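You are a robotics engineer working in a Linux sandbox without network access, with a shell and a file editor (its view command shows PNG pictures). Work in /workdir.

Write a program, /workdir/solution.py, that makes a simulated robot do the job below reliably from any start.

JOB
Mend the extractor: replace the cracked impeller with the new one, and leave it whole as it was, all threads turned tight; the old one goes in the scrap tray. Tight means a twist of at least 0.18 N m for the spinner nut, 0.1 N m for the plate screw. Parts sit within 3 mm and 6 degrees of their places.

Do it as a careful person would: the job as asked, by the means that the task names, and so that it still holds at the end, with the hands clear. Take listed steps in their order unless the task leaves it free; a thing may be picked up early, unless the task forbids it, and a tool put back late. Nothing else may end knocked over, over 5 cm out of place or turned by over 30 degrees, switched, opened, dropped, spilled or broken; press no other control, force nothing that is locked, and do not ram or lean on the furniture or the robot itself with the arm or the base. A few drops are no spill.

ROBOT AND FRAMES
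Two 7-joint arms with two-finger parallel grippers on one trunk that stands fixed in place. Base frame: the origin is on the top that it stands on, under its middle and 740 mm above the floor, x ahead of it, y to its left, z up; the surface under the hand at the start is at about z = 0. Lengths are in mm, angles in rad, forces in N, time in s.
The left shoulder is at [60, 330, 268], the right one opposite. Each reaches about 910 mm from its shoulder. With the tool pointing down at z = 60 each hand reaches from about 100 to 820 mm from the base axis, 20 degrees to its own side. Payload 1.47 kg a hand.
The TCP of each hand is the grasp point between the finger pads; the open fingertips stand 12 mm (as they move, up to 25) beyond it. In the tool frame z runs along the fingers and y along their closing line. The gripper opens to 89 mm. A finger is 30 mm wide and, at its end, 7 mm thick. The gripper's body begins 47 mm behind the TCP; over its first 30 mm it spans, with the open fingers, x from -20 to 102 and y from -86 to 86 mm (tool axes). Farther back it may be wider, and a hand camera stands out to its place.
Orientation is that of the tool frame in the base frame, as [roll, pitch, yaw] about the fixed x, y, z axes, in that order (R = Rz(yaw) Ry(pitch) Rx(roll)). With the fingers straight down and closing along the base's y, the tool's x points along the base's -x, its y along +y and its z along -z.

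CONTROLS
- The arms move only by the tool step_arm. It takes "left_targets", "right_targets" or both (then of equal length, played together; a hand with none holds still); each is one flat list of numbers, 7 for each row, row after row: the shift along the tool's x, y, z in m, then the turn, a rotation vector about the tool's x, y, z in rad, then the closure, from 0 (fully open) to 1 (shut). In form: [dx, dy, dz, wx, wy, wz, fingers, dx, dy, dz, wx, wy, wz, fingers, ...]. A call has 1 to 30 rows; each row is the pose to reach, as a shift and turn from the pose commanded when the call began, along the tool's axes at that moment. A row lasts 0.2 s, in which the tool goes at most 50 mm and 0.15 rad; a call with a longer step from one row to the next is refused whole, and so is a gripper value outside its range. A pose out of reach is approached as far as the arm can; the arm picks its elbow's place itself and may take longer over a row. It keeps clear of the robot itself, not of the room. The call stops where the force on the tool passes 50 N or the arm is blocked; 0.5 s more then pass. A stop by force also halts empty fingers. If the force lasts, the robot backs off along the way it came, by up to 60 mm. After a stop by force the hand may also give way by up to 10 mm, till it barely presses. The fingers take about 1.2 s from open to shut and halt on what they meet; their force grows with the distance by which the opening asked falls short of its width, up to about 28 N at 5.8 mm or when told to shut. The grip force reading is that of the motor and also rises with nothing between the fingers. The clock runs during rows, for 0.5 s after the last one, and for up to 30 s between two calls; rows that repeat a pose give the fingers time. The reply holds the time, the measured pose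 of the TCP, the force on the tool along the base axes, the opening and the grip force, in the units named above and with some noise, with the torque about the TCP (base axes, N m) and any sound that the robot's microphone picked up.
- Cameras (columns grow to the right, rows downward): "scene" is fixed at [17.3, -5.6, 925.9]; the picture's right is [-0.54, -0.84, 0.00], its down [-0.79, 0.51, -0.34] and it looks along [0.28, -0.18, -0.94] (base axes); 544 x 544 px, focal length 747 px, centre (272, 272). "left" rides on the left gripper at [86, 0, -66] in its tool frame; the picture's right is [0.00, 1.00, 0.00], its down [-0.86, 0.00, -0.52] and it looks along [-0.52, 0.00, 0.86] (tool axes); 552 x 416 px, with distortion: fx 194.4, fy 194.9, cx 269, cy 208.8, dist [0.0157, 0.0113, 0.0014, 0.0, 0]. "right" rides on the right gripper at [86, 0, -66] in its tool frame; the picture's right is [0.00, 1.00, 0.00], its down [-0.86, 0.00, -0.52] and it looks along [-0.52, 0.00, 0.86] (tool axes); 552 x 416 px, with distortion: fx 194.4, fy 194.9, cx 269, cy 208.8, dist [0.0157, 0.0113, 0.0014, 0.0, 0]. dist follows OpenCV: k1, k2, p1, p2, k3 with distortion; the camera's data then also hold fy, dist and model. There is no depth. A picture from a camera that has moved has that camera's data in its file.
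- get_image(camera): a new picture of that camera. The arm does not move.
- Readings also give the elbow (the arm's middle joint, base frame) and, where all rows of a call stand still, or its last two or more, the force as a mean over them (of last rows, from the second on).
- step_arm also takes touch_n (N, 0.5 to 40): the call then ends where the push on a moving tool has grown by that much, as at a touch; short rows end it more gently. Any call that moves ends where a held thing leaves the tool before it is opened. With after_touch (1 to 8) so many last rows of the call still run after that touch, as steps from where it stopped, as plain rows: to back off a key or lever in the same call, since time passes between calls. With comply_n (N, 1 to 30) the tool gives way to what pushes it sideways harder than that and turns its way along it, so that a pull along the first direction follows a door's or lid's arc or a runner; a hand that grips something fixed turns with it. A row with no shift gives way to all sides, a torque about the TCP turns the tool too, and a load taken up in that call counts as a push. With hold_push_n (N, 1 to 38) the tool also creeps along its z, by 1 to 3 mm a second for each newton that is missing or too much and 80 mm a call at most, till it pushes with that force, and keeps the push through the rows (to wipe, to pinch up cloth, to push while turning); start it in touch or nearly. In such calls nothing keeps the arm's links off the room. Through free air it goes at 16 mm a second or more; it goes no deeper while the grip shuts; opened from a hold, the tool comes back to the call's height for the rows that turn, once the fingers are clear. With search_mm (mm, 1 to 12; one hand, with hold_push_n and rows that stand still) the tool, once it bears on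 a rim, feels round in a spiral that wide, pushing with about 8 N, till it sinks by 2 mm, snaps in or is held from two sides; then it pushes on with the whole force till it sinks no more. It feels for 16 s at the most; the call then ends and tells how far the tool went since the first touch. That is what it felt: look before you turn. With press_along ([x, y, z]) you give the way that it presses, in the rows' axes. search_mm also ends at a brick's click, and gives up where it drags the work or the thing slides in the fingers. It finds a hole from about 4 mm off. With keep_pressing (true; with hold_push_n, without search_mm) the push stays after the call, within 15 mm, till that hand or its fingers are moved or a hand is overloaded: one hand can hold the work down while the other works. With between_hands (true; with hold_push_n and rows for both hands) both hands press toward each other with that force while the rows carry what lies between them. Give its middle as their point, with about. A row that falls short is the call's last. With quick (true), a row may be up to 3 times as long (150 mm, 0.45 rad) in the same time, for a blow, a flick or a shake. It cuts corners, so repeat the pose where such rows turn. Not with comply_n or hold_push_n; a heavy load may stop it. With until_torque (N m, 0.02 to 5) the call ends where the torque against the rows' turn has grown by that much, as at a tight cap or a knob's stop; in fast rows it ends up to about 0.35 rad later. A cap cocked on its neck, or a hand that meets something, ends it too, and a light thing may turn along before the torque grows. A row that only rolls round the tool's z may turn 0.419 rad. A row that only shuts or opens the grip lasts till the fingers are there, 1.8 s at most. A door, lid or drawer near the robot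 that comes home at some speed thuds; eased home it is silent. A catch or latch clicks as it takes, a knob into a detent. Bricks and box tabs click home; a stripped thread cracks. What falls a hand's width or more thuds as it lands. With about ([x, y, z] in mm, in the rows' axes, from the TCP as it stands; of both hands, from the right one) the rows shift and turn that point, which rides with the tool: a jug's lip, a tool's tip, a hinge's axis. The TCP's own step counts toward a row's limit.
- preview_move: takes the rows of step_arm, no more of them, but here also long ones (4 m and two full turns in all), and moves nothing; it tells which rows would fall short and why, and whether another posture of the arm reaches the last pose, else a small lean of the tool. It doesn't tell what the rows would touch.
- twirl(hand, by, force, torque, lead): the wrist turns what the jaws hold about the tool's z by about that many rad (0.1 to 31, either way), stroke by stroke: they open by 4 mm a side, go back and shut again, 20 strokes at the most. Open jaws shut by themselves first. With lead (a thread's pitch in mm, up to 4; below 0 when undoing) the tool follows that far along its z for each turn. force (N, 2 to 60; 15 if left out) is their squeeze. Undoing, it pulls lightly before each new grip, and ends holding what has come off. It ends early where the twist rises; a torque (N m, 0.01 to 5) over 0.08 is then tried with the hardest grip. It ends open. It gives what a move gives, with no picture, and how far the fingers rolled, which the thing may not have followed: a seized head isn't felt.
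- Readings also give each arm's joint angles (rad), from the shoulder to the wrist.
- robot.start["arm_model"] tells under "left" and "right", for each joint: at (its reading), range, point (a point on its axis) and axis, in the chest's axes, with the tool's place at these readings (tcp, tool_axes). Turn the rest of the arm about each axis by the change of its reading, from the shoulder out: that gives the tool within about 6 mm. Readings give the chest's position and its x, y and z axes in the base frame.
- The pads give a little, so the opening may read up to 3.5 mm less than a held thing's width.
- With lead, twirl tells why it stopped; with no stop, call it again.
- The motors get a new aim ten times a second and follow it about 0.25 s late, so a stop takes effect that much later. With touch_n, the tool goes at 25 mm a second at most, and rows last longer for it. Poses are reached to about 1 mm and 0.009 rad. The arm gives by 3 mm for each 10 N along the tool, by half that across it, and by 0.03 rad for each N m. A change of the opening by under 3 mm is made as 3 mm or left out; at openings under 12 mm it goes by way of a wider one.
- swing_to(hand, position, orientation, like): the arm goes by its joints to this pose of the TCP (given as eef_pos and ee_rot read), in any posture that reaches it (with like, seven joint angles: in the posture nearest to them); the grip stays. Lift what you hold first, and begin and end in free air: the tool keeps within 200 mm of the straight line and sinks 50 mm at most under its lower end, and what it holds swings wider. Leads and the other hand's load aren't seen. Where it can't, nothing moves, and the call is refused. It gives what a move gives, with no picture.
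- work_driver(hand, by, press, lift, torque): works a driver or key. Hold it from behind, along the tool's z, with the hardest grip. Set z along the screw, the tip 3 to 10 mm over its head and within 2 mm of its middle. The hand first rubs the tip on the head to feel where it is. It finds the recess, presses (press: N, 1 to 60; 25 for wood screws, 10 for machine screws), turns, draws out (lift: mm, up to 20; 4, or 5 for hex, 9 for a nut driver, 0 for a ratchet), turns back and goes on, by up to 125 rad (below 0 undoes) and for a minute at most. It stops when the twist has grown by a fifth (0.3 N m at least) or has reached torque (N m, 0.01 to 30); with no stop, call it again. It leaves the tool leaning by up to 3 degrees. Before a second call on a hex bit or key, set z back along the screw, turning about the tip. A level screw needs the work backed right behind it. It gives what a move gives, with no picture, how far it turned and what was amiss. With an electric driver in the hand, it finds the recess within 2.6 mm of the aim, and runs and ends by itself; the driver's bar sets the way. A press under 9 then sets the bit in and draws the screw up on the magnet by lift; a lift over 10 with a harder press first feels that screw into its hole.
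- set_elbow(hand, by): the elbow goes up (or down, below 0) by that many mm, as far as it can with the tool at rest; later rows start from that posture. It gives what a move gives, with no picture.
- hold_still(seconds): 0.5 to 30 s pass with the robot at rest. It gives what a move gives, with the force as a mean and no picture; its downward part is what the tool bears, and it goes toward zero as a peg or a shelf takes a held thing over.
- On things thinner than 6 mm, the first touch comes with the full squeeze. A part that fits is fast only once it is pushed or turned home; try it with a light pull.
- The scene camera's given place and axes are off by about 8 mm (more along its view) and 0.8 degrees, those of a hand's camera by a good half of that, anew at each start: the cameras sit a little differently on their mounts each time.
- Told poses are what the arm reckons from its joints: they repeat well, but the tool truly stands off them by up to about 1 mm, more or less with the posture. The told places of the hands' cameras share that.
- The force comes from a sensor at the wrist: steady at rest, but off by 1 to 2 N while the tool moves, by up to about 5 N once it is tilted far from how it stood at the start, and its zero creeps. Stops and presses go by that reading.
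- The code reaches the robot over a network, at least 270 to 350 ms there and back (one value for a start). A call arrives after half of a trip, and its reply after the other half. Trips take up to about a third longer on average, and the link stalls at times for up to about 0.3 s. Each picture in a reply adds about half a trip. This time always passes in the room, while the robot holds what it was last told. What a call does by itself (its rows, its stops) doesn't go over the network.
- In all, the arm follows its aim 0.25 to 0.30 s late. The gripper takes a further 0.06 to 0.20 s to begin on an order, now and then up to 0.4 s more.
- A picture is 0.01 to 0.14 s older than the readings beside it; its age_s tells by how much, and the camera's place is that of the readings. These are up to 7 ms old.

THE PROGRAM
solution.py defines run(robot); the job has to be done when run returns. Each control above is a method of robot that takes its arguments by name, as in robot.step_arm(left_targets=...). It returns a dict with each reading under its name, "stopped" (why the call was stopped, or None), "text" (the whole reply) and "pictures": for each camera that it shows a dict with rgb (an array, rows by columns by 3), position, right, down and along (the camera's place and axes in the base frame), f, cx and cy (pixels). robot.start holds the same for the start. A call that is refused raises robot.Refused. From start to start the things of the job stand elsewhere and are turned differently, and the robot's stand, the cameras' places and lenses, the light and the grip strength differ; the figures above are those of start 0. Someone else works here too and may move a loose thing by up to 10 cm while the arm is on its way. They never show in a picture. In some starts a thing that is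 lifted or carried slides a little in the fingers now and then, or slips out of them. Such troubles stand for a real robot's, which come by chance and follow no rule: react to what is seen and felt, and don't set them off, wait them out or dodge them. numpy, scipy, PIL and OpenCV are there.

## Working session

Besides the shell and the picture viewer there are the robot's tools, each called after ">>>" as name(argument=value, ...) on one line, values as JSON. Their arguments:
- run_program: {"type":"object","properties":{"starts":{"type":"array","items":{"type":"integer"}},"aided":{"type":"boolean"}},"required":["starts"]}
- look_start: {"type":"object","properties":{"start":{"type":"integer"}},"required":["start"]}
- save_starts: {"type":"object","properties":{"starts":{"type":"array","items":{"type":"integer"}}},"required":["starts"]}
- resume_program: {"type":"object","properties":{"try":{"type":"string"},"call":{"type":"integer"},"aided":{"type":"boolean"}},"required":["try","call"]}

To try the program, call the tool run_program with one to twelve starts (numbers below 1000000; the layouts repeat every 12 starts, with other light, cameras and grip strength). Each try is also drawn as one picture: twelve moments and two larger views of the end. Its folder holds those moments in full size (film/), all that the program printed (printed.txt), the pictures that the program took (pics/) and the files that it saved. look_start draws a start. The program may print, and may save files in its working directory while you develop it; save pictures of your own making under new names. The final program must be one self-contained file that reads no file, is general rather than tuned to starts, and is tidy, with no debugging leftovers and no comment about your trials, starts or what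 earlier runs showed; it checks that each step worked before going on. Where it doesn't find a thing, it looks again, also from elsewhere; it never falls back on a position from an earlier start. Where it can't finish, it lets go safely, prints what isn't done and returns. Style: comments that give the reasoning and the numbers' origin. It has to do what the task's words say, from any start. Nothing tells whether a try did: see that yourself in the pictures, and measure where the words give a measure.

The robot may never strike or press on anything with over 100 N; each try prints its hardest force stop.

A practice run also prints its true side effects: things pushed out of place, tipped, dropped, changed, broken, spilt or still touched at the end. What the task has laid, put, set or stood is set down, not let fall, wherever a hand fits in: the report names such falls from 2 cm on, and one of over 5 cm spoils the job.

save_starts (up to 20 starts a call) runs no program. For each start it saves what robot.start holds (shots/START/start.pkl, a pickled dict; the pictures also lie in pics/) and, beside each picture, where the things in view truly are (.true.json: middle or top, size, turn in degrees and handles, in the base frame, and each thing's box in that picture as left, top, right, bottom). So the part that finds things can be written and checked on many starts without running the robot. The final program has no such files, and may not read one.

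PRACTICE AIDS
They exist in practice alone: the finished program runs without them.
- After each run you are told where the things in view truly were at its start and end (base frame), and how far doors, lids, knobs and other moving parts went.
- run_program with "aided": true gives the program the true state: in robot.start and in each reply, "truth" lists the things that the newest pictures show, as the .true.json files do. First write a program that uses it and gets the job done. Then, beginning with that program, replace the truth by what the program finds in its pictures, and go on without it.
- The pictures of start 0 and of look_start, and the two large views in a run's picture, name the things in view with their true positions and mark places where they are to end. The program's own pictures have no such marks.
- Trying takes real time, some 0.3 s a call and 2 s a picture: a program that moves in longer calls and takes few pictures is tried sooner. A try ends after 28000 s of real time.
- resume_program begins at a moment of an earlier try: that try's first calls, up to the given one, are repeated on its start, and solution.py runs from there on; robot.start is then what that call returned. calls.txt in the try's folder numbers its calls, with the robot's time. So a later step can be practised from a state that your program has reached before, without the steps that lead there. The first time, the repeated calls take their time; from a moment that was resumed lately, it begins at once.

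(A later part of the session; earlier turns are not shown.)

```bash
cd /workdir; cat src/g_job.py
```

```text
# ---------------------------------------------------------------------------------- the job

STROKE_OPENING = 40.0  # the fingers between two strokes on the nut, 6 mm off it on each side


class Job(Hands):
    """The steps of the repair. Each can be tried again after it went wrong part of the way."""

    def __init__(self, robot):
        super().__init__(robot)
        self.levels = [SCREW_IN, SCREW_IN]  # how high each screw stands
        self.turns = [0.0, 0.0]  # how far each has been undone
        self.tight = [True, True]
        self.slid = np.zeros(6)  # how far the fan was slid to make room
        self.driver_turn = 0.0

    # ------------------------------------------------------------------------------ getting to know the table

    def survey(self):
        """Finds everything from above, then calibrates both cameras on the grille."""
        views = {arm: [] for arm in self.arms}
        order = sorted(self.arms, key=lambda arm: abs(arm.aim[1]))
        for arm in order:
            arm.move(at_height(arm.aim, max(arm.aim[2], 330)))  # over the driver and the easel
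        for turn in (0.0, 0.8, -0.8):
            for arm in order:
                for goal in (pose((300, 110 * arm.side), 390, 0.15 * arm.side), arm.rest):
                    if self.travel(arm, goal + [0, 0, 0, turn * arm.side, 0, 0], OPEN, alone=False):
                        views[arm].append(arm.look())
            everything = sum(views.values(), [])
            fan, score = search(everything, self.grille, self.grille.home, MAP[0, 0] / 2 + MAP[-1, -1] / 2, (330, 640))
            self.stand.pose, votes = find_stand(everything, self.stand)
            scores = [score]
            for part in (self.new, self.tray):
                part.pose, score = search(everything, part, 0, MAP[0, 0] / 2 + MAP[-1, -1] / 2, (330, 640))
                scores.append(score)
            if min(scores) > 0.35 and votes > 0.9:
                break
        else:
            raise Trouble("the fan, the new impeller, the tray or the driver is not to be seen")
        self.housing.pose = at_height(fan, 0)
        self.room.survey(everything)
        for arm in order[::-1]:
            views[arm] += self.calibrate(arm, views[arm])
        everything = sum(views.values(), [])
        self.housing.pose = find_spout(everything, self.housing.pose)
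        for part in (self.new, self.tray, self.stand):
            part.pose, _ = fit(everything, part, part.pose)
        self.room.survey(everything)

    def calibrate(self, arm, earlier):
        """Fits the camera's mounting to pictures of the grille from several sides and heights.

        The earlier pictures were taken from far to its side, and so fix the camera's turn about the tool.
        """
        views, far, seems_at, last = [], [], [], self.grille.at
        for turn, z in ((0.0, 300), (1.7, 240), (0.6, 150), (-0.6, 150), (-1.7, 240)):
            for ahead in (0, 50, 100):  # farther out, where the mast or an arm's base is near
                goal = pose(last[:2] + [ahead, 0], z, arm.azimuth(last) + turn)
                if self.room.clearance(arm, goal, OPEN)[0] > 12 and self.travel(arm, goal):
                    views.append(arm.look())
                    if z > 200:  # closer up, a camera's error is enough to take one louvre for the next
                        at, share = seeming_pose(views[-1], self.grille, last, 25 if far else 130)
                        if share > 0.8:
                            far.append(views[-1])
                            seems_at.append(at)
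                            last = at_height(at, last[2])
                    break
        share = 0
        if len(far) > 1:
            last, _ = fit(far, self.grille, last, seems_at=seems_at)
            last, share = fit(views, self.grille, last, reach=4, seems_at=[last] * len(views))
        if share < 0.8:
            raise Trouble(f"the {arm.name} camera's pictures of the grille don't agree")
        last, _ = fit(views + earlier, self.grille, last, reach=3, seems_at=[last] * len(views + earlier))
        self.housing.pose = at_height(last, 0)
        return views

    # ------------------------------------------------------------------------------ planning

    def swings(self, arm, held, axis, heights):
        """Ranges of yaw, of three, two and one quarter turns, in which the arm can turn a load at that axis."""
        yaws = arm.azimuth(axis) + np.arange(-16, 17) * QUARTER / 8
        grip = inverse(held)
        room = np.min([self.room.clearance(arm, [compose(pose(axis, z, yaw), grip) for yaw in yaws], STROKE_OPENING,
                                           self.housing.pose) for z in heights], 0)
        for quarters in (3, 2, 1):
            worst = ndimage.minimum_filter1d(room, 8 * quarters + 1, mode="constant", cval=-np.inf)
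            best = np.argmax(np.minimum(worst, 30) - 0.1 * np.abs(yaws - yaws[16]))
            if worst[best] > 12:
                yield yaws[best - 4 * quarters], yaws[best + 4 * quarters]

    def driver_choices(self):
        """Ways to grip the driver with which both screws can be turned by half a turn or more at a stroke.

        The hand leans away from its own shoulder where the stand is close to it.
        """
        found = []
        for arm in self.arms:
            for lean in (0.0, 0.15, 0.3, 0.45):
                held = inverse(pose((0, 0), self.driver.grip_height, 0, (lean, 0)))
                swing = min(np.ptp(next(self.swings(arm, held, place(self.housing.pose, (*screw, 0)), (SCREW_IN, CARRY)), 0))
                            for screw in SCREWS)
                if swing > 3:
                    found += [(merit + 4 * swing - 40 * lean - 8 * (lean > 0), arm, tool) for tool, room, merit
                              in zip(*self.grips(arm, self.driver, self.driver.at, lean)) if room > 5]
        return best_first(found)

    def presses(self, arm, tool):
        """Poses in which the other hand can hold the spout down while this one grips the grille there."""
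        found = []
        outward = self.housing.pose[3] + QUARTER
        tip = place(self.housing.pose, (SPOUT[0], SPOUT[1], SPOUT_TOP))
        for lean in (0.4, 0.55):
            for turn in (-2.2, -QUARTER, -0.95, 0.95, QUARTER, 2.2):
                corner = (7 * abs(np.sin(turn)) + 13 * abs(np.cos(turn))) * np.sin(lean)  # it touches first
                press = pose(tip, tip[2] + corner, arm.other.unwound(tip, outward + turn), lean * heading(outward))
                press[:3] = place(press, (0, 0, finger_reach(0)))
                poses = [press, compose(press, pose((0, 0), HOVER, 0))]
                room = min(self.room.clearance(arm.other, poses, 0, self.housing.pose,
                                               (tool + [0, 0, up, 0, 0, 0], self.grille.grip_width)).min() for up in (0, 25))
                if room > 5:
                    found.append((min(room, 25) - 3 * abs(press[3] - arm.other.azimuth(tip)) - 20 * lean, press))
        return sorted(found, key=lambda way: -way[0])

    def grille_choices(self):
        """Grips on the grille that leave the other hand a way to the spout.

        Fingers that close along the spout's line are best at keeping the fan from tipping.
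        """
        found, arms = [], [arm for arm in self.arms if self.can_park(arm, self.grille)]
        for rank, (arm, tool) in enumerate(self.choices(self.grille, leans=[0.0])):
            for merit, press in self.presses(arm, tool)[:1] if arm in arms else []:
                found.append((merit - 2 * rank + 15 * abs(np.cos(tool[3] - self.housing.pose[3])), arm, tool, press))
        for arm, tool, press in best_first(found):
            above = compose(press, pose((0, 0), HOVER, 0))
            if any(self.room.routes(arm.other, arm.other.rest, above, OPEN, (tool, self.grille.grip_width))):
                yield arm, tool

    def workable(self, at):
        """Whether the grille and the screws can be reached with the fan at that pose."""
        real, self.housing.pose = self.housing.pose, at
        fine = bool(self.driver_choices()) and any(self.grille_choices())
        self.housing.pose = real
        return fine

    # ------------------------------------------------------------------------------ the fan as a whole

    def slide_fan(self, way):
        """Slides the closed fan over the table by the grille's boss."""
        def end(_):
            return at_height(self.housing.pose + way[-1], self.grille.home)

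        arm = self.fetch(self.grille, lambda: self.choices(self.grille, end, (0.0, 0.2, 0.3, 0.4)))
        start = self.housing.pose
        try:
            arm.play(polyline(arm.aim + way, 5))
        finally:
            self.housing.pose = pose(arm.load_pose(), 0, start[3])
            self.slid[:2] += (self.housing.pose - start)[:2]
            self.release(arm)
        expected = self.housing.pose
        self.locate(arm, self.housing)
        self.slid[:2] += (self.housing.pose - expected)[:2]

    def make_room(self):
        """Where the fan stands too close to the robot, slides it to the nearest spot with room to spare."""
        for _ in range(3):
            for way in self.room.slides(self.housing, 11):
                spare = 8 if len(way) > 1 else 2  # a slide ends some mm off
                ends = [self.housing.pose + way[-1] + pose(spare * heading(k * QUARTER), 0, 0) for k in range(4)]
                if not np.any(way[-1] % 20) and all(map(self.workable, ends)):
                    break
            else:
                raise Trouble("there is no room to work on the fan")
            if len(way) == 1:
                return
            self.slide_fan(way)
        raise Trouble("the fan doesn't slide to where there is room")

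    def restore_fan(self):
        if np.linalg.norm(self.slid) > 12:
            way = min(self.room.slides(self.housing, 4), key=lambda way: np.linalg.norm(way[-1] + self.slid))
            if len(way) > 1:
                self.slide_fan(way)
        if np.linalg.norm(self.slid) > 30:
            raise Trouble("the fan is not back where it stood")

    # ------------------------------------------------------------------------------ the grille

    def take_off_grille(self):
        """The catch can hold more than the fan weighs, so the other hand holds the spout down."""
        if not self.closed:
            return self.put_aside(self.grille)
        self.make_room()
        arm = self.fetch(self.grille, self.grille_choices)
        holder, start = arm.other, arm.aim
        for _, press in self.presses(arm, arm.aim)[:4]:
            above = compose(press, pose((0, 0), HOVER, 0))
            if self.travel(holder, above, 0, [press], alone=False):
                break
        else:
            raise Trouble("the other hand doesn't get to the spout")
        if not holder.move(compose(press, pose((0, 0), -6, 0)), 5, touch_n=4) or abs(holder.aim[2] - press[2]) > 5:
            raise Trouble("the other hand missed the spout")
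        holder.wait(4, hold_push_n=15)
        idle = arm.push
        for _ in range(10):
            arm.rise(3, 1.5)
            if "pop" in arm.reply["text"] or (arm.pose[2] > start[2] + 5 and idle - arm.push < 3):
                self.closed = False
                break
        else:
            arm.move(start, 3)
        holder.move(above, 8)
        if self.closed:
            raise Trouble("the grille doesn't come off")
        self.retire(holder)
        self.lift(arm)
        self.park(arm)

    def put_aside(self, part):
        """Takes a part that is free off the fan."""
        if not part.aside:
            arms = [arm for arm in self.arms if self.can_park(arm, part)]
            arm = self.fetch(part, lambda: (way for way in self.choices(part) if way[0] in arms))
            self.lift(arm, CARRY + 8)  # the screws hang out below the plate
            self.park(arm)

    def put_on_grille(self):
        arm, at = self.bring_square(self.grille)
        self.seat(arm, at, RIM + 4, 6)
        for force in (3, 3, 12, 22, 32, 38):
            if force == 3:
                self.wiggle(arm, 1.2, 0.014)
            else:
                arm.wait(8, hold_push_n=force)
            if "snap" in arm.reply["text"]:
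                break
        else:
            arm.move(arm.pose, 2)
            raise Trouble("the grille doesn't snap in")
        arm.move(arm.pose, 2)
        self.closed = True
        self.release(arm)

    def bring_square(self, part):
        """Brings the plate or grille over the housing, which is measured first: they will hide it."""
        def choices():
            return self.choices(part, lambda _: at_height(self.housing.pose, part.home))

        for arm, tool in islice(choices(), 4):
            over = compose(at_height(self.housing.pose, part.home), compose(inverse(part.at), tool))
            if self.travel(arm, pose(over, 140, arm.unwound(over, over[3])), OPEN):
                self.locate(arm, self.housing)
                break
        arm = self.fetch(part, choices)
        self.lift(arm)
        at = self.stance(arm, at_height(self.housing.pose, part.home))
        if not self.bring(arm, at):
            raise Trouble(f"there is no way to the housing with the {part.name}")
        self.check_load(arm)
        return arm, at

    # ------------------------------------------------------------------------------ threads

    def begin_strokes(self, arm, axis, heights, undo):
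        """Carries the load over the axis, to the start of the widest stroke there is room for."""
        for swing in self.swings(arm, arm.held, axis, heights):
            start, end = swing if undo else swing[::-1]
            stroke = arm.carrying(line(pose(axis, heights[0], start), pose(axis, heights[0], end), turn=QUARTER))
            if self.travel(arm, arm.carrying(pose(axis, CARRY, start)), then=stroke):
                return start, end
        raise Trouble(f"there is no room to turn the {arm.load.name}")

    def wind(self, arm, axis, end, step, press, tight, samples):
        """Turns the load clockwise toward the yaw end, in small steps once it bites; tells whether it is tight."""
        twist, onset = 0.0, 0.45 * tight
        while arm.load_yaw > end + 0.03:
            if twist < 0.7 * onset and not arm.roll(axis, end, step, hold_push_n=press, until_torque=onset):
                return False
            arm.roll(axis, max(end, arm.load_yaw - 0.05), step, rest=2, hold_push_n=press)
            twist = arm.twist(samples)
            if twist > tight:
                return True
        return False

    def ease(self, arm, axis):
        """Takes the twist off the load in steps too small to turn it back."""
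        for _ in range(6):
            if abs(arm.twist()) > 0.06:
                arm.roll(axis, arm.load_yaw + 0.02 * np.sign(arm.twist()), 0.1)

    def take_driver(self):
        arm = self.fetch(self.driver, self.driver_choices)
        self.driver_turn = arm.aim[3] - self.stand.pose[3]
< truncated lines 297-325 >
...nge(3):
            if not self.bring(arm, bore(), POST_TOP + 15):
                raise Trouble("there is no way back to the stand")
            self.locate(arm, self.stand)
            if self.over(arm, bore(), POST_TOP + 15):
                break
        mouth = at_height(bore(), POST_TOP)
        mouth[:2] = self.gauge_driver(arm, BORE_MOUTH, mouth, compose(mouth, pose((0, 10), 0, 0)))[:2]
        self.seat(arm, at_height(mouth, POST_TOP - 15), POST_TOP + 4)
        # The bore is long and close, so it takes some force to set a leaning driver upright.
        for radius in (0, 2, 4):
            if radius:
                self.wiggle(arm, radius, force=6)
            if self.lower(arm, at_height(mouth, self.driver.home), 10) < 6:
                return self.release(arm)
        raise Trouble("the driver sticks in its stand")

    def turn_screws(self, undo):
        todo = [k for k in (0, 1) if (self.turns[k] < SCREW_TURNS if undo else not self.tight[k])]
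        if todo:
            arm = self.take_driver()
            for k in todo:
                if not any(self.turn_screw(arm, k, undo) for _ in range(5)):
                    raise Trouble("a plate screw doesn't " + ("come out" if undo else "go tight"))
            self.stow_driver(arm)

    def turn_screw(self, arm, k, undo):
        """Turns a screw free or tight; gives up where the tip's height shows that it left the recess or slid.

        Strokes of whole quarter turns keep the cross in line with its recess.
        """
        def spot(aside=0.0):
            return place(self.housing.pose, (SCREWS[k][0], SCREWS[k][1] + aside, 0))

        for _ in range(3):
            start, end = self.begin_strokes(arm, spot(), (SCREW_IN, CARRY), undo)
            self.locate(arm, self.housing)
            if self.over(arm, spot(), CARRY):
                break
        aside = 18 * np.sign(np.sin(self.housing.pose[3] - start) + 1e-9)  # the shaft mustn't hide the screw
        axis = self.gauge_driver(arm, SCREW_HEAD, pose(spot(), self.levels[k], 0), pose(spot(aside), PLATE_TOP, start))
        arm.align(arm.carrying(pose(axis, SCREW_OUT + SCREW_RECESS + 3, start)))

        turn, done = (end - start) / (2 * np.pi), False
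        for stroke in range(int((SCREW_TURNS + 2.5) / abs(turn))):
            level = self.levels[k]
            arm.tare()
            self.lower(arm, pose(axis, level, start))
            arm.wait(2, hold_push_n=7)
            if arm.load_pose()[2] > level + 1.5:
                self.wiggle(arm, 1.0, 0.2, 4)
            if undo:  # a screw that is free may jam in its hole, and from 0.3 N m on the fan turns along
                self.tight[k] = False
                bites = arm.roll(axis, end, 0.4, hold_push_n=7, until_torque=0.2 if level > SCREW_IN + 2 else 0.5)
            else:  # fast rows overshoot, so they are kept for where the screw is far from home
                near = level + SCREW_PITCH * turn < SCREW_IN + 1
                bites = self.wind(arm, axis, end, 0.12 if near else 0.4, 9, 0.18, 2)
            tip = arm.load_pose()[2]
            lost = stroke > 0 and abs(tip - np.clip(level + SCREW_PITCH * turn, SCREW_IN, SCREW_OUT)) > 1.5
            if not lost:
                self.levels[k] = np.clip(tip, SCREW_IN, SCREW_OUT)
                # The count of turns has to agree with the height, but a free screw rises no further.
                shown, top = (tip - SCREW_IN) / SCREW_PITCH, tip > SCREW_OUT - 1.5
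                turns = self.turns[k] + (arm.load_yaw - start) / (2 * np.pi)
                self.turns[k] = np.clip(turns, shown - 0.6, np.inf if top else shown + 0.7)
                self.tight[k] = not undo and bites and tip < SCREW_IN + 1.2
                if undo and bites and top:
                    self.turns[k] = SCREW_TURNS
                done = self.turns[k] >= SCREW_TURNS if undo else self.tight[k]
            if bites:
                self.ease(arm, axis)
                if not undo and tip > SCREW_OUT - 2:  # it binds as it starts, so it is backed out again
                    arm.roll(axis, min(start, arm.load_yaw + QUARTER), 0.1, until_torque=0.2)
            # Slowly off the screw, lest the tip take a free one along.
            arm.move(arm.carrying(pose(axis, max(tip, level) + SCREW_RECESS + 3, arm.load_yaw)), 2)
            if lost or done or bites:
                break
            arm.roll(axis, start, 0.4)
        arm.move(arm.carrying(pose(axis, CARRY, arm.load_yaw)), 2)
        return done

    def nut_holds(self, arm):
        """Whether the nut is on its thread: a pull of 2 mm then takes about 5 N."""
        start = arm.pose
        arm.play([at_height(arm.aim, start[2] + up) for up in (0, 1, 2.2, 2.2, 2.2)])
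        holds = arm.pose[2] < start[2] + 1.2
        if holds:
            arm.move(at_height(arm.aim, start[2]))
        return holds

    def regrip_nut(self, arm, axis, yaw):
        arm.grip(STROKE_OPENING)
        arm.held = inverse(pose((0, 0), self.nut.grip_height, 0))
        arm.roll(axis, yaw, 0.4, self.nut.seat[2] - compose(arm.aim, arm.held)[2])
        arm.tare()
        arm.grip(0)
        if abs(arm.width - self.nut.grip_width) > 3:
            raise Trouble("the fingers lost the nut")

    def nut_swing(self, arm):
        held = inverse(pose((0, 0), self.nut.grip_height, 0))
        return next(self.swings(arm, held, self.housing.pose, (self.nut.home, CARRY)), None)

    def grip_nut(self):
        """Grips the nut on its shaft at the start of an undoing stroke; returns the arm and that stroke's yaws."""
        def choices():
            ways = best_first([(np.ptp(swing) - arm.radius(self.housing.pose) / 1000, arm, swing)
                               for arm in self.arms for swing in [self.nut_swing(arm)] if swing])
            height = self.nut.seat[2] + self.nut.grip_height
            return [(arm, pose(self.housing.pose, height, swing[0])) for arm, swing in ways]

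        arm = self.fetch(self.nut, choices)
        swing = self.nut_swing(arm)
        if swing is None:
            raise Trouble("there is no room to turn the nut")
        return arm, swing

    def take_off_nut(self):
        nut = self.nut
        if not self.nut_on:
            return self.put_aside(nut)
        arm, (start, end) = self.grip_nut()
        axis, climb = self.housing.pose, NUT_PITCH * (end - start) / (2 * np.pi)
        # The push keeps the fan from turning along while the nut breaks loose.
        arm.wait(3, hold_push_n=12)
        arm.roll(axis, start + 0.7, 0.07, hold_push_n=12)
        arm.move(at_height(arm.aim, arm.pose[2]))
        for _ in range(int(NUT_PITCH * (NUT_TURNS + 3) / climb)):
            arm.roll(axis, end, 0.4, climb)
            nut.seat[2] = min(nut.seat[2] + climb, nut.home + NUT_PITCH * NUT_TURNS)
            if not self.nut_holds(arm):
                self.nut_on = False
                self.lift(arm)
                return self.park(arm)
            self.regrip_nut(arm, axis, start)
        raise Trouble("the spinner nut doesn't come off")

    def start_nut(self):
        """Brings the nut to the shaft and turns it till its thread has caught; returns as grip_nut does."""
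        nut = self.nut

        def choices():
            ways = self.choices(nut, lambda _: at_height(self.housing.pose, nut.home))
            return (way for way in ways if self.nut_swing(way[0]))

        arm = self.fetch(nut, choices)
        self.lift(arm)
        for _ in range(3):
            start, end = self.begin_strokes(arm, self.housing.pose, (nut.home, CARRY), False)
            self.locate(arm, self.housing)
            if self.over(arm, self.housing.pose, CARRY):
                break
        self.check_load(arm)
        axis, nut.seat[2] = self.housing.pose, nut.home + NUT_PITCH * NUT_TURNS
        for radius in (0, 1.0, 1.8, 2.6):
            arm.align(arm.carrying(pose(axis, SHAFT_TOP + 4, start)))
            self.lower(arm, pose(axis, nut.seat[2], start))
            if radius:
                self.wiggle(arm, radius)
            arm.roll(axis, end, 0.3, hold_push_n=4, until_torque=0.25)
            if self.nut_holds(arm):
                nut.seat[2] += NUT_PITCH * (end - start) / (2 * np.pi)
                self.nut_on = True
                return arm, self.nut_swing(arm) or (end, start)
            arm.rise(SHAFT_TOP + 4 - arm.load_pose()[2], 3)
            arm.roll(axis, start, 0.4)
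        raise Trouble("the spinner nut doesn't catch its thread")

    def put_on_nut(self):
        nut = self.nut
        arm, (end, start) = self.grip_nut() if self.nut_on else self.start_nut()
        axis, climb = self.housing.pose, NUT_PITCH * (end - start) / (2 * np.pi)
        for _ in range(int(NUT_PITCH * (NUT_TURNS + 2) / -climb)):
            self.regrip_nut(arm, axis, start)
            near = nut.seat[2] + climb < nut.home + 0.6 * NUT_PITCH
            tight = self.wind(arm, axis, end, 0.1 if near else 0.4, 10, 0.22, 4)
            nut.seat[2] = max(nut.seat[2] + NUT_PITCH * (arm.load_yaw - start) / (2 * np.pi), nut.home)
            if tight:  # a little more, and the twist must still be there
                arm.roll(axis, arm.load_yaw - 0.15, 0.05, rest=2, hold_push_n=10)
                tight = arm.twist(6) > 0.2
            arm.move(at_height(arm.aim, arm.pose[2]))
            if tight:
                self.release(arm)
                if nut.seat[2] < nut.home + 2 * NUT_PITCH:
                    return
                self.take_off_nut()
                raise Trouble("the spinner nut binds before it is down")
        raise Trouble("the spinner nut doesn't go tight")

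    # ------------------------------------------------------------------------------ plate and impellers

    def take_off_plate(self):
        self.turn_screws(undo=True)
        try:
            self.put_aside(self.plate)
        except Stuck:  # a screw still holds by its last turn
            self.turns = [SCREW_TURNS - 1.2] * 2
            raise

    def put_on_plate(self):
        arm, at = self.bring_square(self.plate)
        self.seat(arm, at, RIM + 4)
        self.release(arm)

    def tray_spot(self, arm):
        """The place in the tray that lies handiest for the arm, 10 mm or more from the tray's walls."""
        spots = place(self.tray.pose, [(x, y, 0) for x in (0, -18, 18) for y in (0, -8, 8)])
        return pose(min(spots, key=lambda spot: abs(arm.radius(spot) - HANDY)), TRAY_FLOOR, 0)

    def bring_round(self, part, target, end):
        """Fetches an impeller and brings it over the pose end(arm) in the tray or housing, which is then measured."""
        if not any(self.choices(part, end)):  # no one grip will do at both ends, so it is set down between the arms
            arm = self.fetch(part, lambda: self.choices(part, leans=(0.0, 0.2) if part.pose is None else (0.0, 0.2, 0.4)))
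            self.lift(arm)
            self.park(arm, pose((HANDY, 0), 0, 0))
        arm = self.fetch(part, lambda: self.choices(part, end))
        self.lift(arm)
        for _ in range(3):
            at = self.stance(arm, end(arm))
            if not self.bring(arm, at):
                raise Trouble(f"there is no way to the {target.name} with the {part.name}")
            self.locate(arm, target)
            if self.over(arm, end(arm), CARRY):
                self.check_load(arm)
                return arm, pose(end(arm), at[2], at[3])
        raise Trouble(f"the {target.name} doesn't stay in one place")

    def scrap_old(self):
        arm, at = self.bring_round(self.old, self.tray, self.tray_spot)
        arm.move(arm.carrying(at_height(at, 45)), 12)
        if self.lower(arm, at) > 6:
            raise Trouble("the old impeller doesn't go down into the tray")
        self.release(arm, TRAY_FLOOR)

    def put_in_new(self):
        arm, at = self.bring_round(self.new, self.housing, lambda _: at_height(self.housing.pose, self.new.home))
        self.seat(arm, at, RIM + 4, 4)
        self.release(arm)

    # ------------------------------------------------------------------------------ the whole

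    def free_hands(self):
        """After a trouble: puts away what is held and takes both hands back to their rests."""
        for arm in self.arms:
            arm.move(arm.pose)
        for arm in self.arms:
            part = arm.load
            if part is None:
                if arm.aim[2] < 200:
                    arm.rise(HOVER, 10)
            elif abs(arm.width - part.grip_width) > 4:
                part.pose, arm.load = arm.load_pose(), None
                arm.rise(HOVER + 20, 10)
                arm.grip(part.opening)
                self.find_fallen(arm, part)
            elif part is self.driver:
                arm.rise(max(POST_TOP + 15 - arm.load_pose()[2], 1), 3)
                self.stow_driver(arm)
            elif arm.rise(12, 2, touch_n=5):  # it is fast to the fan
                arm.move(at_height(arm.aim, arm.pose[2] - 1))
                self.nut_on |= part is self.nut
                self.closed |= part is self.grille
                self.release(arm)
            else:
                self.lift(arm)
                self.park(arm)
        for arm in sorted(self.arms, key=lambda arm: -np.hypot(*arm.aim[4:])):  # a leaning hand is the outer one
            self.retire(arm)

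    def steps(self):
        return [("finding the things", self.survey),
                ("taking off the grille", self.take_off_grille),
                ("undoing the plate screws", lambda: self.turn_screws(undo=True)),
                ("taking off the plate", self.take_off_plate),
                ("taking off the spinner nut", self.take_off_nut),
                ("putting the cracked impeller in the tray", self.scrap_old),
                ("putting in the new impeller", self.put_in_new),
                ("tightening the spinner nut", self.put_on_nut),
                ("putting on the plate", self.put_on_plate),
                ("tightening the plate screws", lambda: self.turn_screws(undo=False)),
                ("snapping on the grille", self.put_on_grille),
                ("sliding the fan back", self.restore_fan),
                ("taking the hands clear", self.free_hands)]

    def works(self, name, step):
        try:
            step()
        except (Trouble, self.arms[0].robot.Refused) as trouble:
            print(f"While {name}: {trouble}.")
            return False
        return True

    def attempt(self, name, step):
        for _ in range(4):
            if self.works(name, step):
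                return True
            if not any(self.works("freeing the hands", self.free_hands) for _ in range(3)):
                break
        return False


def run(robot):
    job = Job(robot)
    steps = job.steps()
    for done, (name, step) in enumerate(steps):
        if not job.attempt(name, step):
            print("Not done: " + "; ".join(name for name, _ in steps[done:]) + ".")
            return
    print("The new impeller is in, the extractor is whole, and the cracked impeller is in the tray.")
```

```bash
cd /workdir; sed -n 290,332p src/g_job.py; cat src/c_parts.py
```

```text
        for _ in range(6):
            if abs(arm.twist()) > 0.06:
                arm.roll(axis, arm.load_yaw + 0.02 * np.sign(arm.twist()), 0.1)

    def take_driver(self):
        arm = self.fetch(self.driver, self.driver_choices)
        self.driver_turn = arm.aim[3] - self.stand.pose[3]
        self.lift(arm, POST_TOP + 15)
        return arm

    def gauge_driver(self, arm, mark, at, beside):
        """Stands the driver's tip beside a mark, and measures both in one picture; returns the mark's pose.

        The touch gives the tip's height, which the camera can hardly tell from its place.
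        """
        self.check_load(arm)
        arm.move(arm.carrying(at_height(beside, beside[2] + 14)))
        self.lower(arm, at_height(beside, beside[2] - 6))
        arm.wait(4, hold_push_n=5)
        view, stands = arm.look(), arm.load_pose()
        arm.rise(16, 6)
        whole = Part("driver", 17, 205, QUARTER, self.driver.edges + TIP)
        tip, share = fit([view], whole, at_height(stands, beside[2]), np.array([4, 2, 0, 0.02, 0.04, 0.005]), 5)
        found, seen = fit([view], mark, at, np.array([1, 1, 1, 0, 0, 0]), 4)
        if abs(stands[2] - beside[2]) > 8 or min(share, seen) < AGREE:
            raise Trouble(f"the driver's tip and the {mark.name} are not where they should be")
        arm.held = compose(inverse(view.tool), tip)
        return found

    def stow_driver(self, arm):
        def bore():
            at = self.driver.at
            at[3] = arm.unwound(at, at[3] + self.driver_turn)
            return at

        for _ in range(3):
            if not self.bring(arm, bore(), POST_TOP + 15):
                raise Trouble("there is no way back to the stand")
            self.locate(arm, self.stand)
            if self.over(arm, bore(), POST_TOP + 15):
                break
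        mouth = at_height(bore(), POST_TOP)
        mouth[:2] = self.gauge_driver(arm, BORE_MOUTH, mouth, compose(mouth, pose((0, 10), 0, 0)))[:2]
# Measures of the extractor and its driver, taken from close pictures and by touch.
PLATE_TOP, SHAFT_TOP, RIM, SPOUT_TOP, POST_TOP, TRAY_FLOOR = 56.0, 54.0, 62.0, 52.0, 85.0, 4.0
SPOUT = (22.0, 97.0, 35.0, 17.0, SPOUT_TOP)  # on the housing's +y side
SCREWS = ((61.2, 0.0), (-61.2, 0.0))
SCREW_IN, SCREW_OUT = 57.0, 63.0  # height of the driver's tip in a screw that is tight or free
SCREW_RECESS, SCREW_PITCH = 3.0, 1.0
SCREW_TURNS = 6.55  # the thread's six turns, and half a turn to be sure
NUT_PITCH, NUT_TURNS = 1.25, 6.4
BORE = (-33.0, 27.5)  # the driver's place in its stand


def make_parts():
    louvres = [Edge(square(half, 15.8), "white", 6.0) for half in (63.05, 51.7, 40.3, 29.1)]
    # The driver's edges are those of its red cap and collar, on the flat (+x) that faces the camera.
    handle = [Edge(mirrored([(15.6, y, 189.4) for y in (5.5, 7, 8.5)], (1, 0, 0)), "red"),
              Edge(mirrored([(10.3, y, 125.2) for y in (1, 3, 5)], (-1, 0, 0)), "red"),
              Edge(mirrored([(9.0, y, 103.0) for y in (1, 2.5, 4)], (1, 0, 0)), "red"),
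              Edge(mirrored([(x, 14.8, 197.0) for x in (2, 5, 8)], (0, 1, 0)), "red"),
              Edge(mirrored([(3.0, 11.9, z) for z in (108, 112)], (0, 1, 0)), "red")]
    rings = [[Edge(ring(39.75, 34), channel, 8.5, foot=ring(39.75, 32.7))] for channel in ("white", "green")]
    parts = housing, grille, plate, nut, old, new, _, stand, driver = [
        Part("housing", 80, RIM, QUARTER, [Edge(square(78, 59.7, 20), "white", 4.0)], extra=[SPOUT]),
        Part("grille", 80, 32, QUARTER, louvres + [Edge(square(21, 31, 6), "white")], (43, 0, 42, 62), 57.7),
        Part("plate", 75.5, 15, QUARTER, [Edge(square(75.5, 4, 20), "blue", foot=square(75.5, 0, 20))],
             (20.5, QUARTER / 2, 82, OPEN), 52.0),
        Part("nut", 14, 20, 0, [Edge(ring(11.8, 15.5), "red", foot=ring(13.3, 0))], (30, 0, 27.6, 44), 42.0),
        Part("old impeller", 44, 34, 0, rings[0], (38, 0, 23.3, 38), 12.0),
        Part("new impeller", 44, 34, 0, rings[1], (38, 0, 23.3, 38), 12.0),
        Part("tray", (75, 65), 30, np.pi, [Edge(square((75, 65), 30), "red", foot=square((72, 62), 0))]),
        Part("stand", (55, 47.5), 32, np.pi, [Edge(square((55, 47.5), 12), "wood", foot=square((55, 47.5), 0))],
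             extra=[(*BORE, 18, 18, POST_TOP)]),
        Part("driver", 17, 205, QUARTER, handle, (172, 0, 31.7, 55), 12.0),
    ]
    for part in (grille, plate, nut, old, new):
        part.host = housing
    driver.host, driver.seat[:2] = stand, BORE
    old.play = new.play = np.array([4, 1, 2, 0, 0.03, 0.003])
    nut.play = np.array([4, 1, 0.5, 0, 0, 0])  # too small for a picture to tell its lean
    return parts


# Marks that are measured from close up: the end of the driver's shaft, a screw's head, the stand's bore.
TIP = [Edge(mirrored([(0.3, y, 0) for y in (0.2, 0.5, 0.8, 1.1)], (1, 0, 0)), "dark"),
       Edge(mirrored([(0, 2.7, z) for z in (6, 7.5, 9, 10.5)], (0, 1, 0)), "dark")]
SCREW_HEAD = Part("screw", 4.7, 3, 0, [Edge(ring(4.7, 2, count=16), "steel")])
BORE_MOUTH = Part("bore", 3.1, 0, 0, [Edge(ring(3.1, 0, count=16), "dark")])
```

```bash
cd /workdir; cat src/b_see.py
```

```text
# ---------------------------------------------------------------------------------- the parts

class Edge:
    """Points on a visible edge of a part, with their outward normals, in the part's axes.

    With a width it is a bright strip of that width, else a step down in the colour channel.
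    Where the camera stands outside a side wall, the outline runs along the wall's foot instead.
    """

    def __init__(self, outline, channel, width=0.0, foot=None):
        self.points, self.normals = outline
        self.channel, self.width = channel, width
        self.foot = None if foot is None else foot[0]


def square(half, z, count=12):
    t, one = np.linspace(-0.85, 0.85, count), np.ones(count)
    unit = np.vstack([np.c_[one, t], np.c_[t, one], np.c_[-one, t], np.c_[t, -one]])
    return np.c_[unit * half, np.full(4 * count, z)], np.c_[np.trunc(unit), np.zeros(4 * count)]


def ring(radius, z, centre=(0.0, 0.0), count=36):
    normals = np.c_[heading(np.arange(count) * 2 * np.pi / count).T, np.zeros(count)]
    return normals * radius + [centre[0], centre[1], z], normals


def mirrored(points, normal):
    """These points and their mirror images across the x axis, all with one normal."""
    points, normals = np.array(points, float), np.tile(np.array(normal, float), (len(points), 1))
    return np.vstack([points, points * [1, -1, 1]]), np.vstack([normals, normals * [1, -1, 1]])


class Part:
    """A thing's shape and, once it is known, its pose.

    half, height: the box around it, with more boxes (x, y, half x, half y, top) in extra;
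    period: the turn after which its edges look the same (0: round);
    grip: height of the TCP over its underside, the hand's turn, the part's width there, and the
    opening to come in with; home: the height of its underside in the fan.
    """

    def __init__(self, name, half, height, period, edges, grip=(0, 0, 0, 0), home=0.0, extra=()):
        self.name, self.half, self.height = name, np.broadcast_to(half, 2), height
        self.period, self.edges, self.home = period, edges, home
        self.grip_height, self.grip_turn, self.grip_width, self.opening = grip
        self.boxes = [(0, 0, *self.half, height), *extra]
        outline = square(self.half, 0, 8)[0] if period else ring(self.half[0], 0, count=12)[0]
        corners = [(x, y, 0) for x in (-self.half[0], self.half[0]) for y in (-self.half[1], self.half[1])]
        self.outline = np.vstack([outline, corners]) if period else outline
        self.play = np.array([5, 1, 3, 0.02, 0.06, 0.005])  # how far it may lie off in the fingers
        self.pose = None  # set only while it lies loose, out of its place in its host
        self.host, self.seat = None, pose((0, 0), home, 0)

    @property
    def at(self):
        if self.pose is not None:
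            return self.pose.copy()
        return None if self.host is None or self.host.pose is None else compose(self.host.pose, self.seat)

    @property
    def aside(self):
        return self.pose is not None and self.pose[2] < 8


# ---------------------------------------------------------------------------------- pictures

# Mixes of red, green and blue in which each part stands out from the table and its neighbours.
CHANNELS = {"white": (0.1, 0.4, 0.5), "dark": (-0.4, -0.4, -0.2), "red": (1.0, -1.0, 0.0),
            "green": (-0.6, 1.0, 0.0), "blue": (-1.0, 0.2, 0.8), "wood": (0.25, 0.75, -1.0),
            "steel": (1.0, 0.0, 0.0)}


def finger_reach(width):
    """How far the fingertips stand beyond the TCP: they swing on 52 mm links."""
    return np.sqrt(52.0 ** 2 - ((width - 20) / 2) ** 2) - 26.75


class View:
    """One picture of a hand camera. mount is that camera's shared, calibrated mounting error."""

    def __init__(self, picture, tool, width, mount):
        self.rgb = picture["rgb"].astype(np.float32)
        self.told_origin = np.array(picture["position"], float)
        self.told_axes = np.array([picture["right"], picture["down"], picture["along"]], float).T
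        self.focal = np.array([picture["f"], picture.get("fy", picture["f"])])
        self.centre = np.array([picture["cx"], picture["cy"]])
        self.dist = np.array(picture.get("dist", np.zeros(5)), float)
        self.tool, self.mount, self.planes = tool, mount, {}

        # The fingers, their links and the gripper's body (from 27 mm behind the TCP) hide the rest.
        clear = np.ones(self.rgb.shape[:2], np.uint8)
        inner, tip = width / 2 - 1, -finger_reach(width) - 1
        for side in (-1, 1):
            for outline in (((inner, tip), (inner + 9, tip), (inner, 25), (inner + 17, 25)),
                            ((inner, 8), (inner + 26, 8), (inner - 8, 45), (inner + 50, 45))):
                corners = [(x, side * y, z) for x in (-17, 17) for y, z in outline]
                pixels = self.project(place(tool, corners), np.zeros(6))
                cv2.fillConvexPoly(clear, cv2.convexHull(pixels.astype(np.int32)), 0)
        clear[int(self.project(place(tool, (0, 0, 38)), np.zeros(6))[1]):] = 0
        self.clear = cv2.erode(clear, np.ones((11, 11), np.uint8), borderValue=0)

    def hide(self, points):
        """Leaves out what lies behind the hull of these points."""
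        hull = cv2.convexHull(self.project(points).astype(np.int32))
        cv2.fillConvexPoly(self.clear, hull, 0)
        cv2.polylines(self.clear, [hull], True, 0, 11)

    def camera(self, mount=None):
        mount = self.mount if mount is None else mount
        return (self.told_origin + self.told_axes @ mount[:3],
                self.told_axes @ Rotation.from_rotvec(mount[3:]).as_matrix())

    def project(self, points, mount=None):
        origin, axes = self.camera(mount)
        c = (np.asarray(points) - origin) @ axes
        depth = np.maximum(c[..., 2], 0.3 * np.abs(c[..., :2]).max(-1) + 1e-6)  # keeps what is behind outside
        x, y = c[..., 0] / depth, c[..., 1] / depth
        k1, k2, p1, p2, k3 = self.dist
        r2 = x * x + y * y
        gain = 1 + r2 * (k1 + r2 * (k2 + r2 * k3))
        return self.centre + self.focal * np.stack([x * gain + 2 * p1 * x * y + p2 * (r2 + 2 * x * x),
                                                    y * gain + 2 * p2 * x * y + p1 * (r2 + 2 * y * y)], -1)

    def plane(self, channel):
        if channel not in self.planes:
            self.planes[channel] = self.rgb @ np.float32(CHANNELS[channel])
        return self.planes[channel]

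    def sample(self, image, pixels):
        pixels = np.asarray(pixels, np.float32)
        flat = pixels.reshape(-1, pixels.shape[-2], 2)
        return cv2.remap(image, flat, None, cv2.INTER_LINEAR).reshape(pixels.shape[:-1] + image.shape[2:])

    def sees(self, pixels):
        return self.sample(self.clear, pixels) > 0

    def trace(self, edge, points, normals, reach):
        """Seeks the edge within reach pixels across each expected point.

        Returns the pixels found, the directions sought in, which were in view and which showed it.
        """
        pixels = self.project(points)
        along = self.project(points + np.cross(normals, [0, 0, 1])) - pixels
        along /= np.linalg.norm(along, axis=1, keepdims=True) + 1e-9
        across = along[:, ::-1] * [1, -1]
        scale = np.sum((self.project(points + normals) - pixels) * across, 1)
        across *= np.sign(scale)[:, None]
        steps = np.arange(-reach, reach + 0.1, 0.25)

        def drop(offset):
            def profile(shift):
                spots = pixels[:, None] + (steps + (offset + shift)[:, None])[..., None] * across[:, None]
                return sum(self.sample(self.plane(edge.channel), spots + a * along[:, None]) for a in (-1.5, 0, 1.5))
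            return (profile(-0.75) - profile(0.75)) / 3

        half = edge.width * np.abs(scale) / 2
        strength = np.maximum(drop(half), 0)
        if edge.width:
            strength = np.sqrt(strength * np.maximum(-drop(-half), 0))
        strength = ndimage.gaussian_filter1d(strength, 2, axis=1, mode="nearest")
        best = strength.argmax(1)
        inside = np.clip(best, 1, len(steps) - 2)
        before, peak, after = (strength[np.arange(len(points)), inside + k] for k in (-1, 0, 1))
        fine = np.clip((before - after) / (2 * (before - 2 * peak + after) - 1e-6), -1, 1)
        found = pixels + (steps[inside] + 0.25 * fine)[:, None] * across
        visible = self.sees(pixels)
        return found, across, visible, visible & (best == inside) & (peak > 5)  # 5: above the grain


def grid(centre, half, cell, z):
    """A level grid of points; rows run along y, columns along x."""
    half = np.broadcast_to(half, 2)
    x, y = (centre[k] + cell * np.arange(-(half[k] // cell), half[k] // cell + 1) for k in (0, 1))
    return np.stack(np.broadcast_arrays(x[None], y[:, None], float(z)), -1)


def stencil(edge_list, yaw, cell):
    """What the edges look like from straight above: +1 on their bright side, -1 on the dark one."""
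    band = 2.5 * cell
    size = int((max(np.linalg.norm(e.points[:, :2], axis=1).max() + e.width for e in edge_list) + band) / cell) + 1
    spots = grid((0, 0), size * cell, cell, 0) @ frame(pose((0, 0), 0, yaw))
    image = np.zeros(spots.shape[:2], np.float32)
    for edge in edge_list:
        apart, nearest = cKDTree(edge.points[:, :2]).query(spots[..., :2])
        out = np.sum((spots - edge.points[nearest]) * edge.normals[nearest], -1)
        if edge.width:
            out = np.abs(out) - edge.width / 2
        spacing = np.linalg.norm(edge.points[1] - edge.points[0])
        near = (np.abs(out) < band) & (apart < band + edge.width / 2 + spacing / 2)
        image[near] = np.clip(-2 * out[near] / cell, -1, 1)
    used = image != 0
    image[used] -= image[used].mean()
    return image / np.linalg.norm(image), used.astype(np.float32)


def search(views, part, z, centre, half):
    """The best match for a part that stands at height z, within half of centre: (pose, score).

    Each picture is laid flat at the height of the part's first edge and correlated with the
    stencil. Only a real part lies at the same place in all of them; the leaflet's prints do not.
    """
    level = part.edges[0].points[0, 2]
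    edge_list = [e for e in part.edges if abs(e.points[0, 2] - level) < 3]
    cell = float(np.clip(part.half[0] / 18, 1, 2.5 if len(edge_list) > 1 or part.edges[0].width else 4))
    spots = grid(centre, np.add(half, 1.5 * part.half[0]), cell, z + level)
    yaws = np.arange(0, part.period, 0.06) if part.period else [0.0]
    stencils = [stencil(edge_list, yaw, cell) for yaw in yaws]
    used = np.max([u for _, u in stencils], 0)
    scores, turns = [], []
    for view in views:
        pixels = view.project(spots)
        seen = view.sees(pixels)
        flat = view.sample(view.plane(edge_list[0].channel), pixels)
        flat = np.where(seen, flat - np.median(flat[seen]) if seen.any() else 0, 0).astype(np.float32)
        mean, power = (cv2.filter2D(f, -1, used / used.sum()) for f in (flat, flat * flat))
        spread = np.sqrt(np.maximum(power - mean * mean, 0) + 10 ** 2)  # 10: less is no contrast
        match = np.array([cv2.filter2D(flat, -1, s) / np.sqrt(u.sum()) for s, u in stencils]) / spread
        scores.append(match.max(0))
        turns.append(match.argmax(0))
    # Uncalibrated cameras are off by up to 12 mm each.
    slack = np.ones((2 * int(12 / cell) + 1,) * 2, np.uint8)
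    scores = np.array(scores) * np.all(np.abs(spots[..., :2] - centre[:2]) <= half, -1)
    votes = sum(cv2.dilate(np.maximum(s, 0) ** 3, slack) for s in scores)
    scores *= cv2.dilate(np.uint8(votes >= votes.max()), slack)
    k, row, column = np.unravel_index(scores.argmax(), scores.shape)
    return pose(spots[row, column], z, yaws[turns[k][row, column]]), float(scores[k, row, column])


# How far each of a pose's six numbers may be off before a fit (0: it is taken as known).
STANDING = np.array([20, 20, 0, 0.3, 0, 0])
ANY_HEIGHT = np.array([20, 20, 20, 0.3, 0, 0])
FALLEN = np.array([20, 20, 10, 0.3, 0.03, 0.03])
MOUNTING = np.array([5, 5, 5, 0.01, 0.01, 0.01])  # as far as the cameras are said to be off


def fit(views, part, guess, doubt=STANDING, reach=6.0, seems_at=None):
    """Fits the part's edges to the pictures: (pose, share of the points in view that agree).

    doubt is given in the guess's own axes, reach in pixels. Given the pose at which the part
    seems to be in each picture, the mounting error of their camera is fitted too, and stored.
    """
    calibrate = seems_at is not None
    doubt = np.r_[doubt * [1, 1, 1, part.period > 0, 1, 1], MOUNTING * calibrate]
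    free = doubt > 0
    now = np.r_[np.zeros(6), views[0].mount]
    axes = frame(guess)
    least = 0.3 * sum(len(edge.points) for edge in part.edges)  # a few points prove nothing

    def misses(values):
        trial = now.copy()
        trial[free] = values
        return np.concatenate([
            np.sum((view.project(guess[:3] + place(trial, points) @ axes.T, trial[6:] if calibrate else None)
                    - found) * across, 1) for view, points, found, across in matches])

    for pixels in (reach, max(0.6 * reach, 3), 3, 2.5):
        matches, in_view = [], 0
        for view, at in zip(views, seems_at or [compose(guess, now[:6])] * len(views)):
            eye = (view.camera()[0] - at[:3]) @ frame(at)
            rows = []
            for edge in part.edges:
                points = edge.points
                if edge.foot is not None:
                    outside = np.sum((eye - points) * edge.normals, 1) > 0
                    points = np.where(outside[:, None], edge.foot, points)
                found, across, visible, good = view.trace(edge, place(at, points), edge.normals @ frame(at).T, pixels)
                rows.append((points[good], found[good], across[good]))
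                in_view += visible.sum()
            matches.append((view, *map(np.vstack, zip(*rows))))
        if sum(len(m[1]) for m in matches) < 8:
            return guess.copy(), 0.0
        soft = 4.0 if seems_at else pixels / 6  # misses beyond this many pixels count ever less
        now[free] = least_squares(lambda v: np.r_[soft * np.arcsinh(misses(v) / soft), v / doubt[free]],
                                  now[free], x_scale=doubt[free], max_nfev=15).x
        seems_at = None
        if calibrate:
            views[0].mount[:] = now[6:]
    return compose(guess, now[:6]), float(np.sum(np.abs(misses(now[free])) < 1.2) / max(in_view, least))


def seeming_pose(view, part, near, half):
    """Where a camera that isn't calibrated shows the part, at whatever height: (pose, share)."""
    guess, _ = max((search([view], part, near[2] + up, near, half) for up in (-10, -5, 0, 5, 10)), key=lambda s: s[1])
    guess[3] = near[3] + wrap(guess[3] - near[3], part.period)
    return fit([view], part, guess, ANY_HEIGHT, 4)
```

```bash
cd /workdir; cat dev/lg.sh; cat dev/probes/base.py; ls dev dev/probes; ls runs | tail -30
```

```text
#!/bin/bash
# lg.sh run start from to [exclude]
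awk -v a=$3 -v b=$4 '{ if (match($0,/^  #[0-9]+/)) c=substr($0,4,RLENGTH-3)+0; if (c>=a && c<=b) print }' /workdir/runs/0$1_start$2/log.txt | grep -vE "${5:-search}" | sed 's/: the force on the tool.*/ TOUCH/; s/: the torque grew.*/ TORQ/; s/ J-\?[0-9]*\/-\?[0-9]*\/-\?[0-9]*//; s/(right hand)//; s/(left hand)//; s/^ *//; s/  */ /g' | cut -c1-170
import numpy as np
from scipy.spatial.transform import Rotation as Ro
np.set_printoptions(precision=2, suppress=True, linewidth=200)
class P:
    def __init__(s, robot, n): s.r, s.n, s.last, s.g = robot, n, robot.start, 1.0; s.turned = 0; s.y = s.yaw()
    def R(s): return Ro.from_euler("xyz", s.last[s.n + "_ee_rot"]).as_matrix()
    def yaw(s): R = s.R(); return np.degrees(np.arctan2(R[1, 0], R[0, 0]))
    def go(s, rows, tag, **o):
        if "hold_push_n" in o: o["press_along"] = list(-s.R()[2])
        s.last = r = s.r.step_arm(**{s.n + "_targets": [float(x) for row in rows for x in [*row, s.g]]}, **o)
        y = s.yaw(); d = (y - s.y + 180) % 360 - 180; s.y = y; s.turned += d
        print("%-10s t%.0f" % (tag, r["clock"]), np.array(r[s.n + "_eef_pos"]), "d%.1f sum%.1f" % (d, s.turned), "F", np.array(r[s.n + "_ft_force"]), "M", np.array(r[s.n + "_moment"]), "w%.1f" % r[s.n + "_grip_width"],
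              (r["stopped"] or "")[11:60], [x for x in r["text"].split("\n") if x.startswith("heard")] or "")
        return r["stopped"]
    def turn(s, a, step, rest=1, **o):
        n = int(np.ceil(abs(a) / step - 1e-6)); up = s.R()[2]
        return s.go([[0, 0, 0, *(up * a * min(k, n) / n)] for k in range(1, n + 1 + rest)], "turn%.2f" % a + "".join(",%s%g" % (k[0], v) for k, v in o.items()), **o)
    def up(s, d, step=2, **o):
        n = int(np.ceil(abs(d) / step)); up = s.R()[2]
        return s.go([[*(up * d * k / n / 1000), 0, 0, 0] for k in range(1, n + 1)], "up%g" % d, **o)
    def wait(s, n=2, **o): return s.go([[0] * 6] * n, "wait", **o)
    def truth(s, names=("fan housing", "plate screw")):
        r = s.r.get_image(camera=s.n)
        print("   T", [(t["name"][-7:], t["centre"], t["yaw"], t["tilt"]) for t in r["truth"] if t["name"] in names and "centre" in t])
dev:
a.png
all0.py
cam0.py
dry.py
e1.py
e10.py
e11.py
e12.py
e13.py
e14.py
e15.py
e16.py
e17.py
e18.py
e19.py
e2.py
e20.py
e21.py
e22.py
e23.py
e24.py
e25.py
e26.py
e27.py
e28.py
e29.py
e3.py
e30.py
e31.py
e32.py
e33.py
e34.py
e35.py
e36.py
e37.py
e38.py
e39.py
e4.py
e40.py
e41.py
e42.py
e43.py
e44.py
e45.py
e46.py
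e47.py
e48.py
e5.py
e6.py
e7.py
e8.py
e9.py
ed.py
fit0.py
h.py
kin0.py
lg.sh
lib0.py
m33.pkl
m34.pkl
p1.py
p2.py
p3.py
p4.py
p5.py
p6.py
probes
src_035
wrap.py

dev/probes:
base.py
035_start57
035_start58
035_start59
036_start60
036_start61
036_start62
036_start63
036_start64
036_start65
036_start66
036_start67
036_start68
036_start69
036_start70
036_start71
037_start70
038_start70
039_start72
039_start73
039_start74
039_start75
039_start76
039_start77
039_start78
039_start79
039_start80
039_start81
039_start82
039_start83
040_start76
```

```bash
cd /workdir; for s in 73 81 82 83; do grep -E "^== |^While" runs/039_start$s/log.txt | head -12; echo; done
```

```text
== STEP 0 finding the things at call 0 cpu 0
== STEP 1 taking off the grille at call 46 cpu 14
== STEP 2 undoing the plate screws at call 72 cpu 18
== STEP 3 taking off the plate at call 222 cpu 20
While taking off the plate: the plate doesn't come free.
While taking off the plate: the driver's tip and the screw are not where they should be.
While taking off the plate: the driver's tip and the screw are not where they should be.
While taking off the plate: the driver's tip and the screw are not where they should be.
== FAILED taking off the plate

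== STEP 0 finding the things at call 0 cpu 0
== STEP 1 taking off the grille at call 46 cpu 14
== STEP 2 undoing the plate screws at call 72 cpu 18
== STEP 3 taking off the plate at call 320 cpu 22
While taking off the plate: the plate doesn't come free.
While taking off the plate: the plate doesn't come free.
While taking off the plate: the driver's tip and the screw are not where they should be.
While taking off the plate: the driver's tip and the screw are not where they should be.
== FAILED taking off the plate

== STEP 0 finding the things at call 0 cpu 0
== STEP 1 taking off the grille at call 40 cpu 14
== STEP 2 undoing the plate screws at call 79 cpu 21
== STEP 3 taking off the plate at call 285 cpu 25
While taking off the plate: the plate doesn't come free.
While freeing the hands: there is no free spot for the plate.
While freeing the hands: there is no free spot for the plate.
While freeing the hands: there is no free spot for the plate.
== FAILED taking off the plate

== STEP 0 finding the things at call 0 cpu 0
== STEP 1 taking off the grille at call 46 cpu 15
== STEP 2 undoing the plate screws at call 72 cpu 19
== STEP 3 taking off the plate at call 266 cpu 22
While taking off the plate: the plate doesn't come free.
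While taking off the plate: the plate doesn't come free.
While taking off the plate: the plate doesn't come free.
While taking off the plate: the plate doesn't come free.
== FAILED taking off the plate
```

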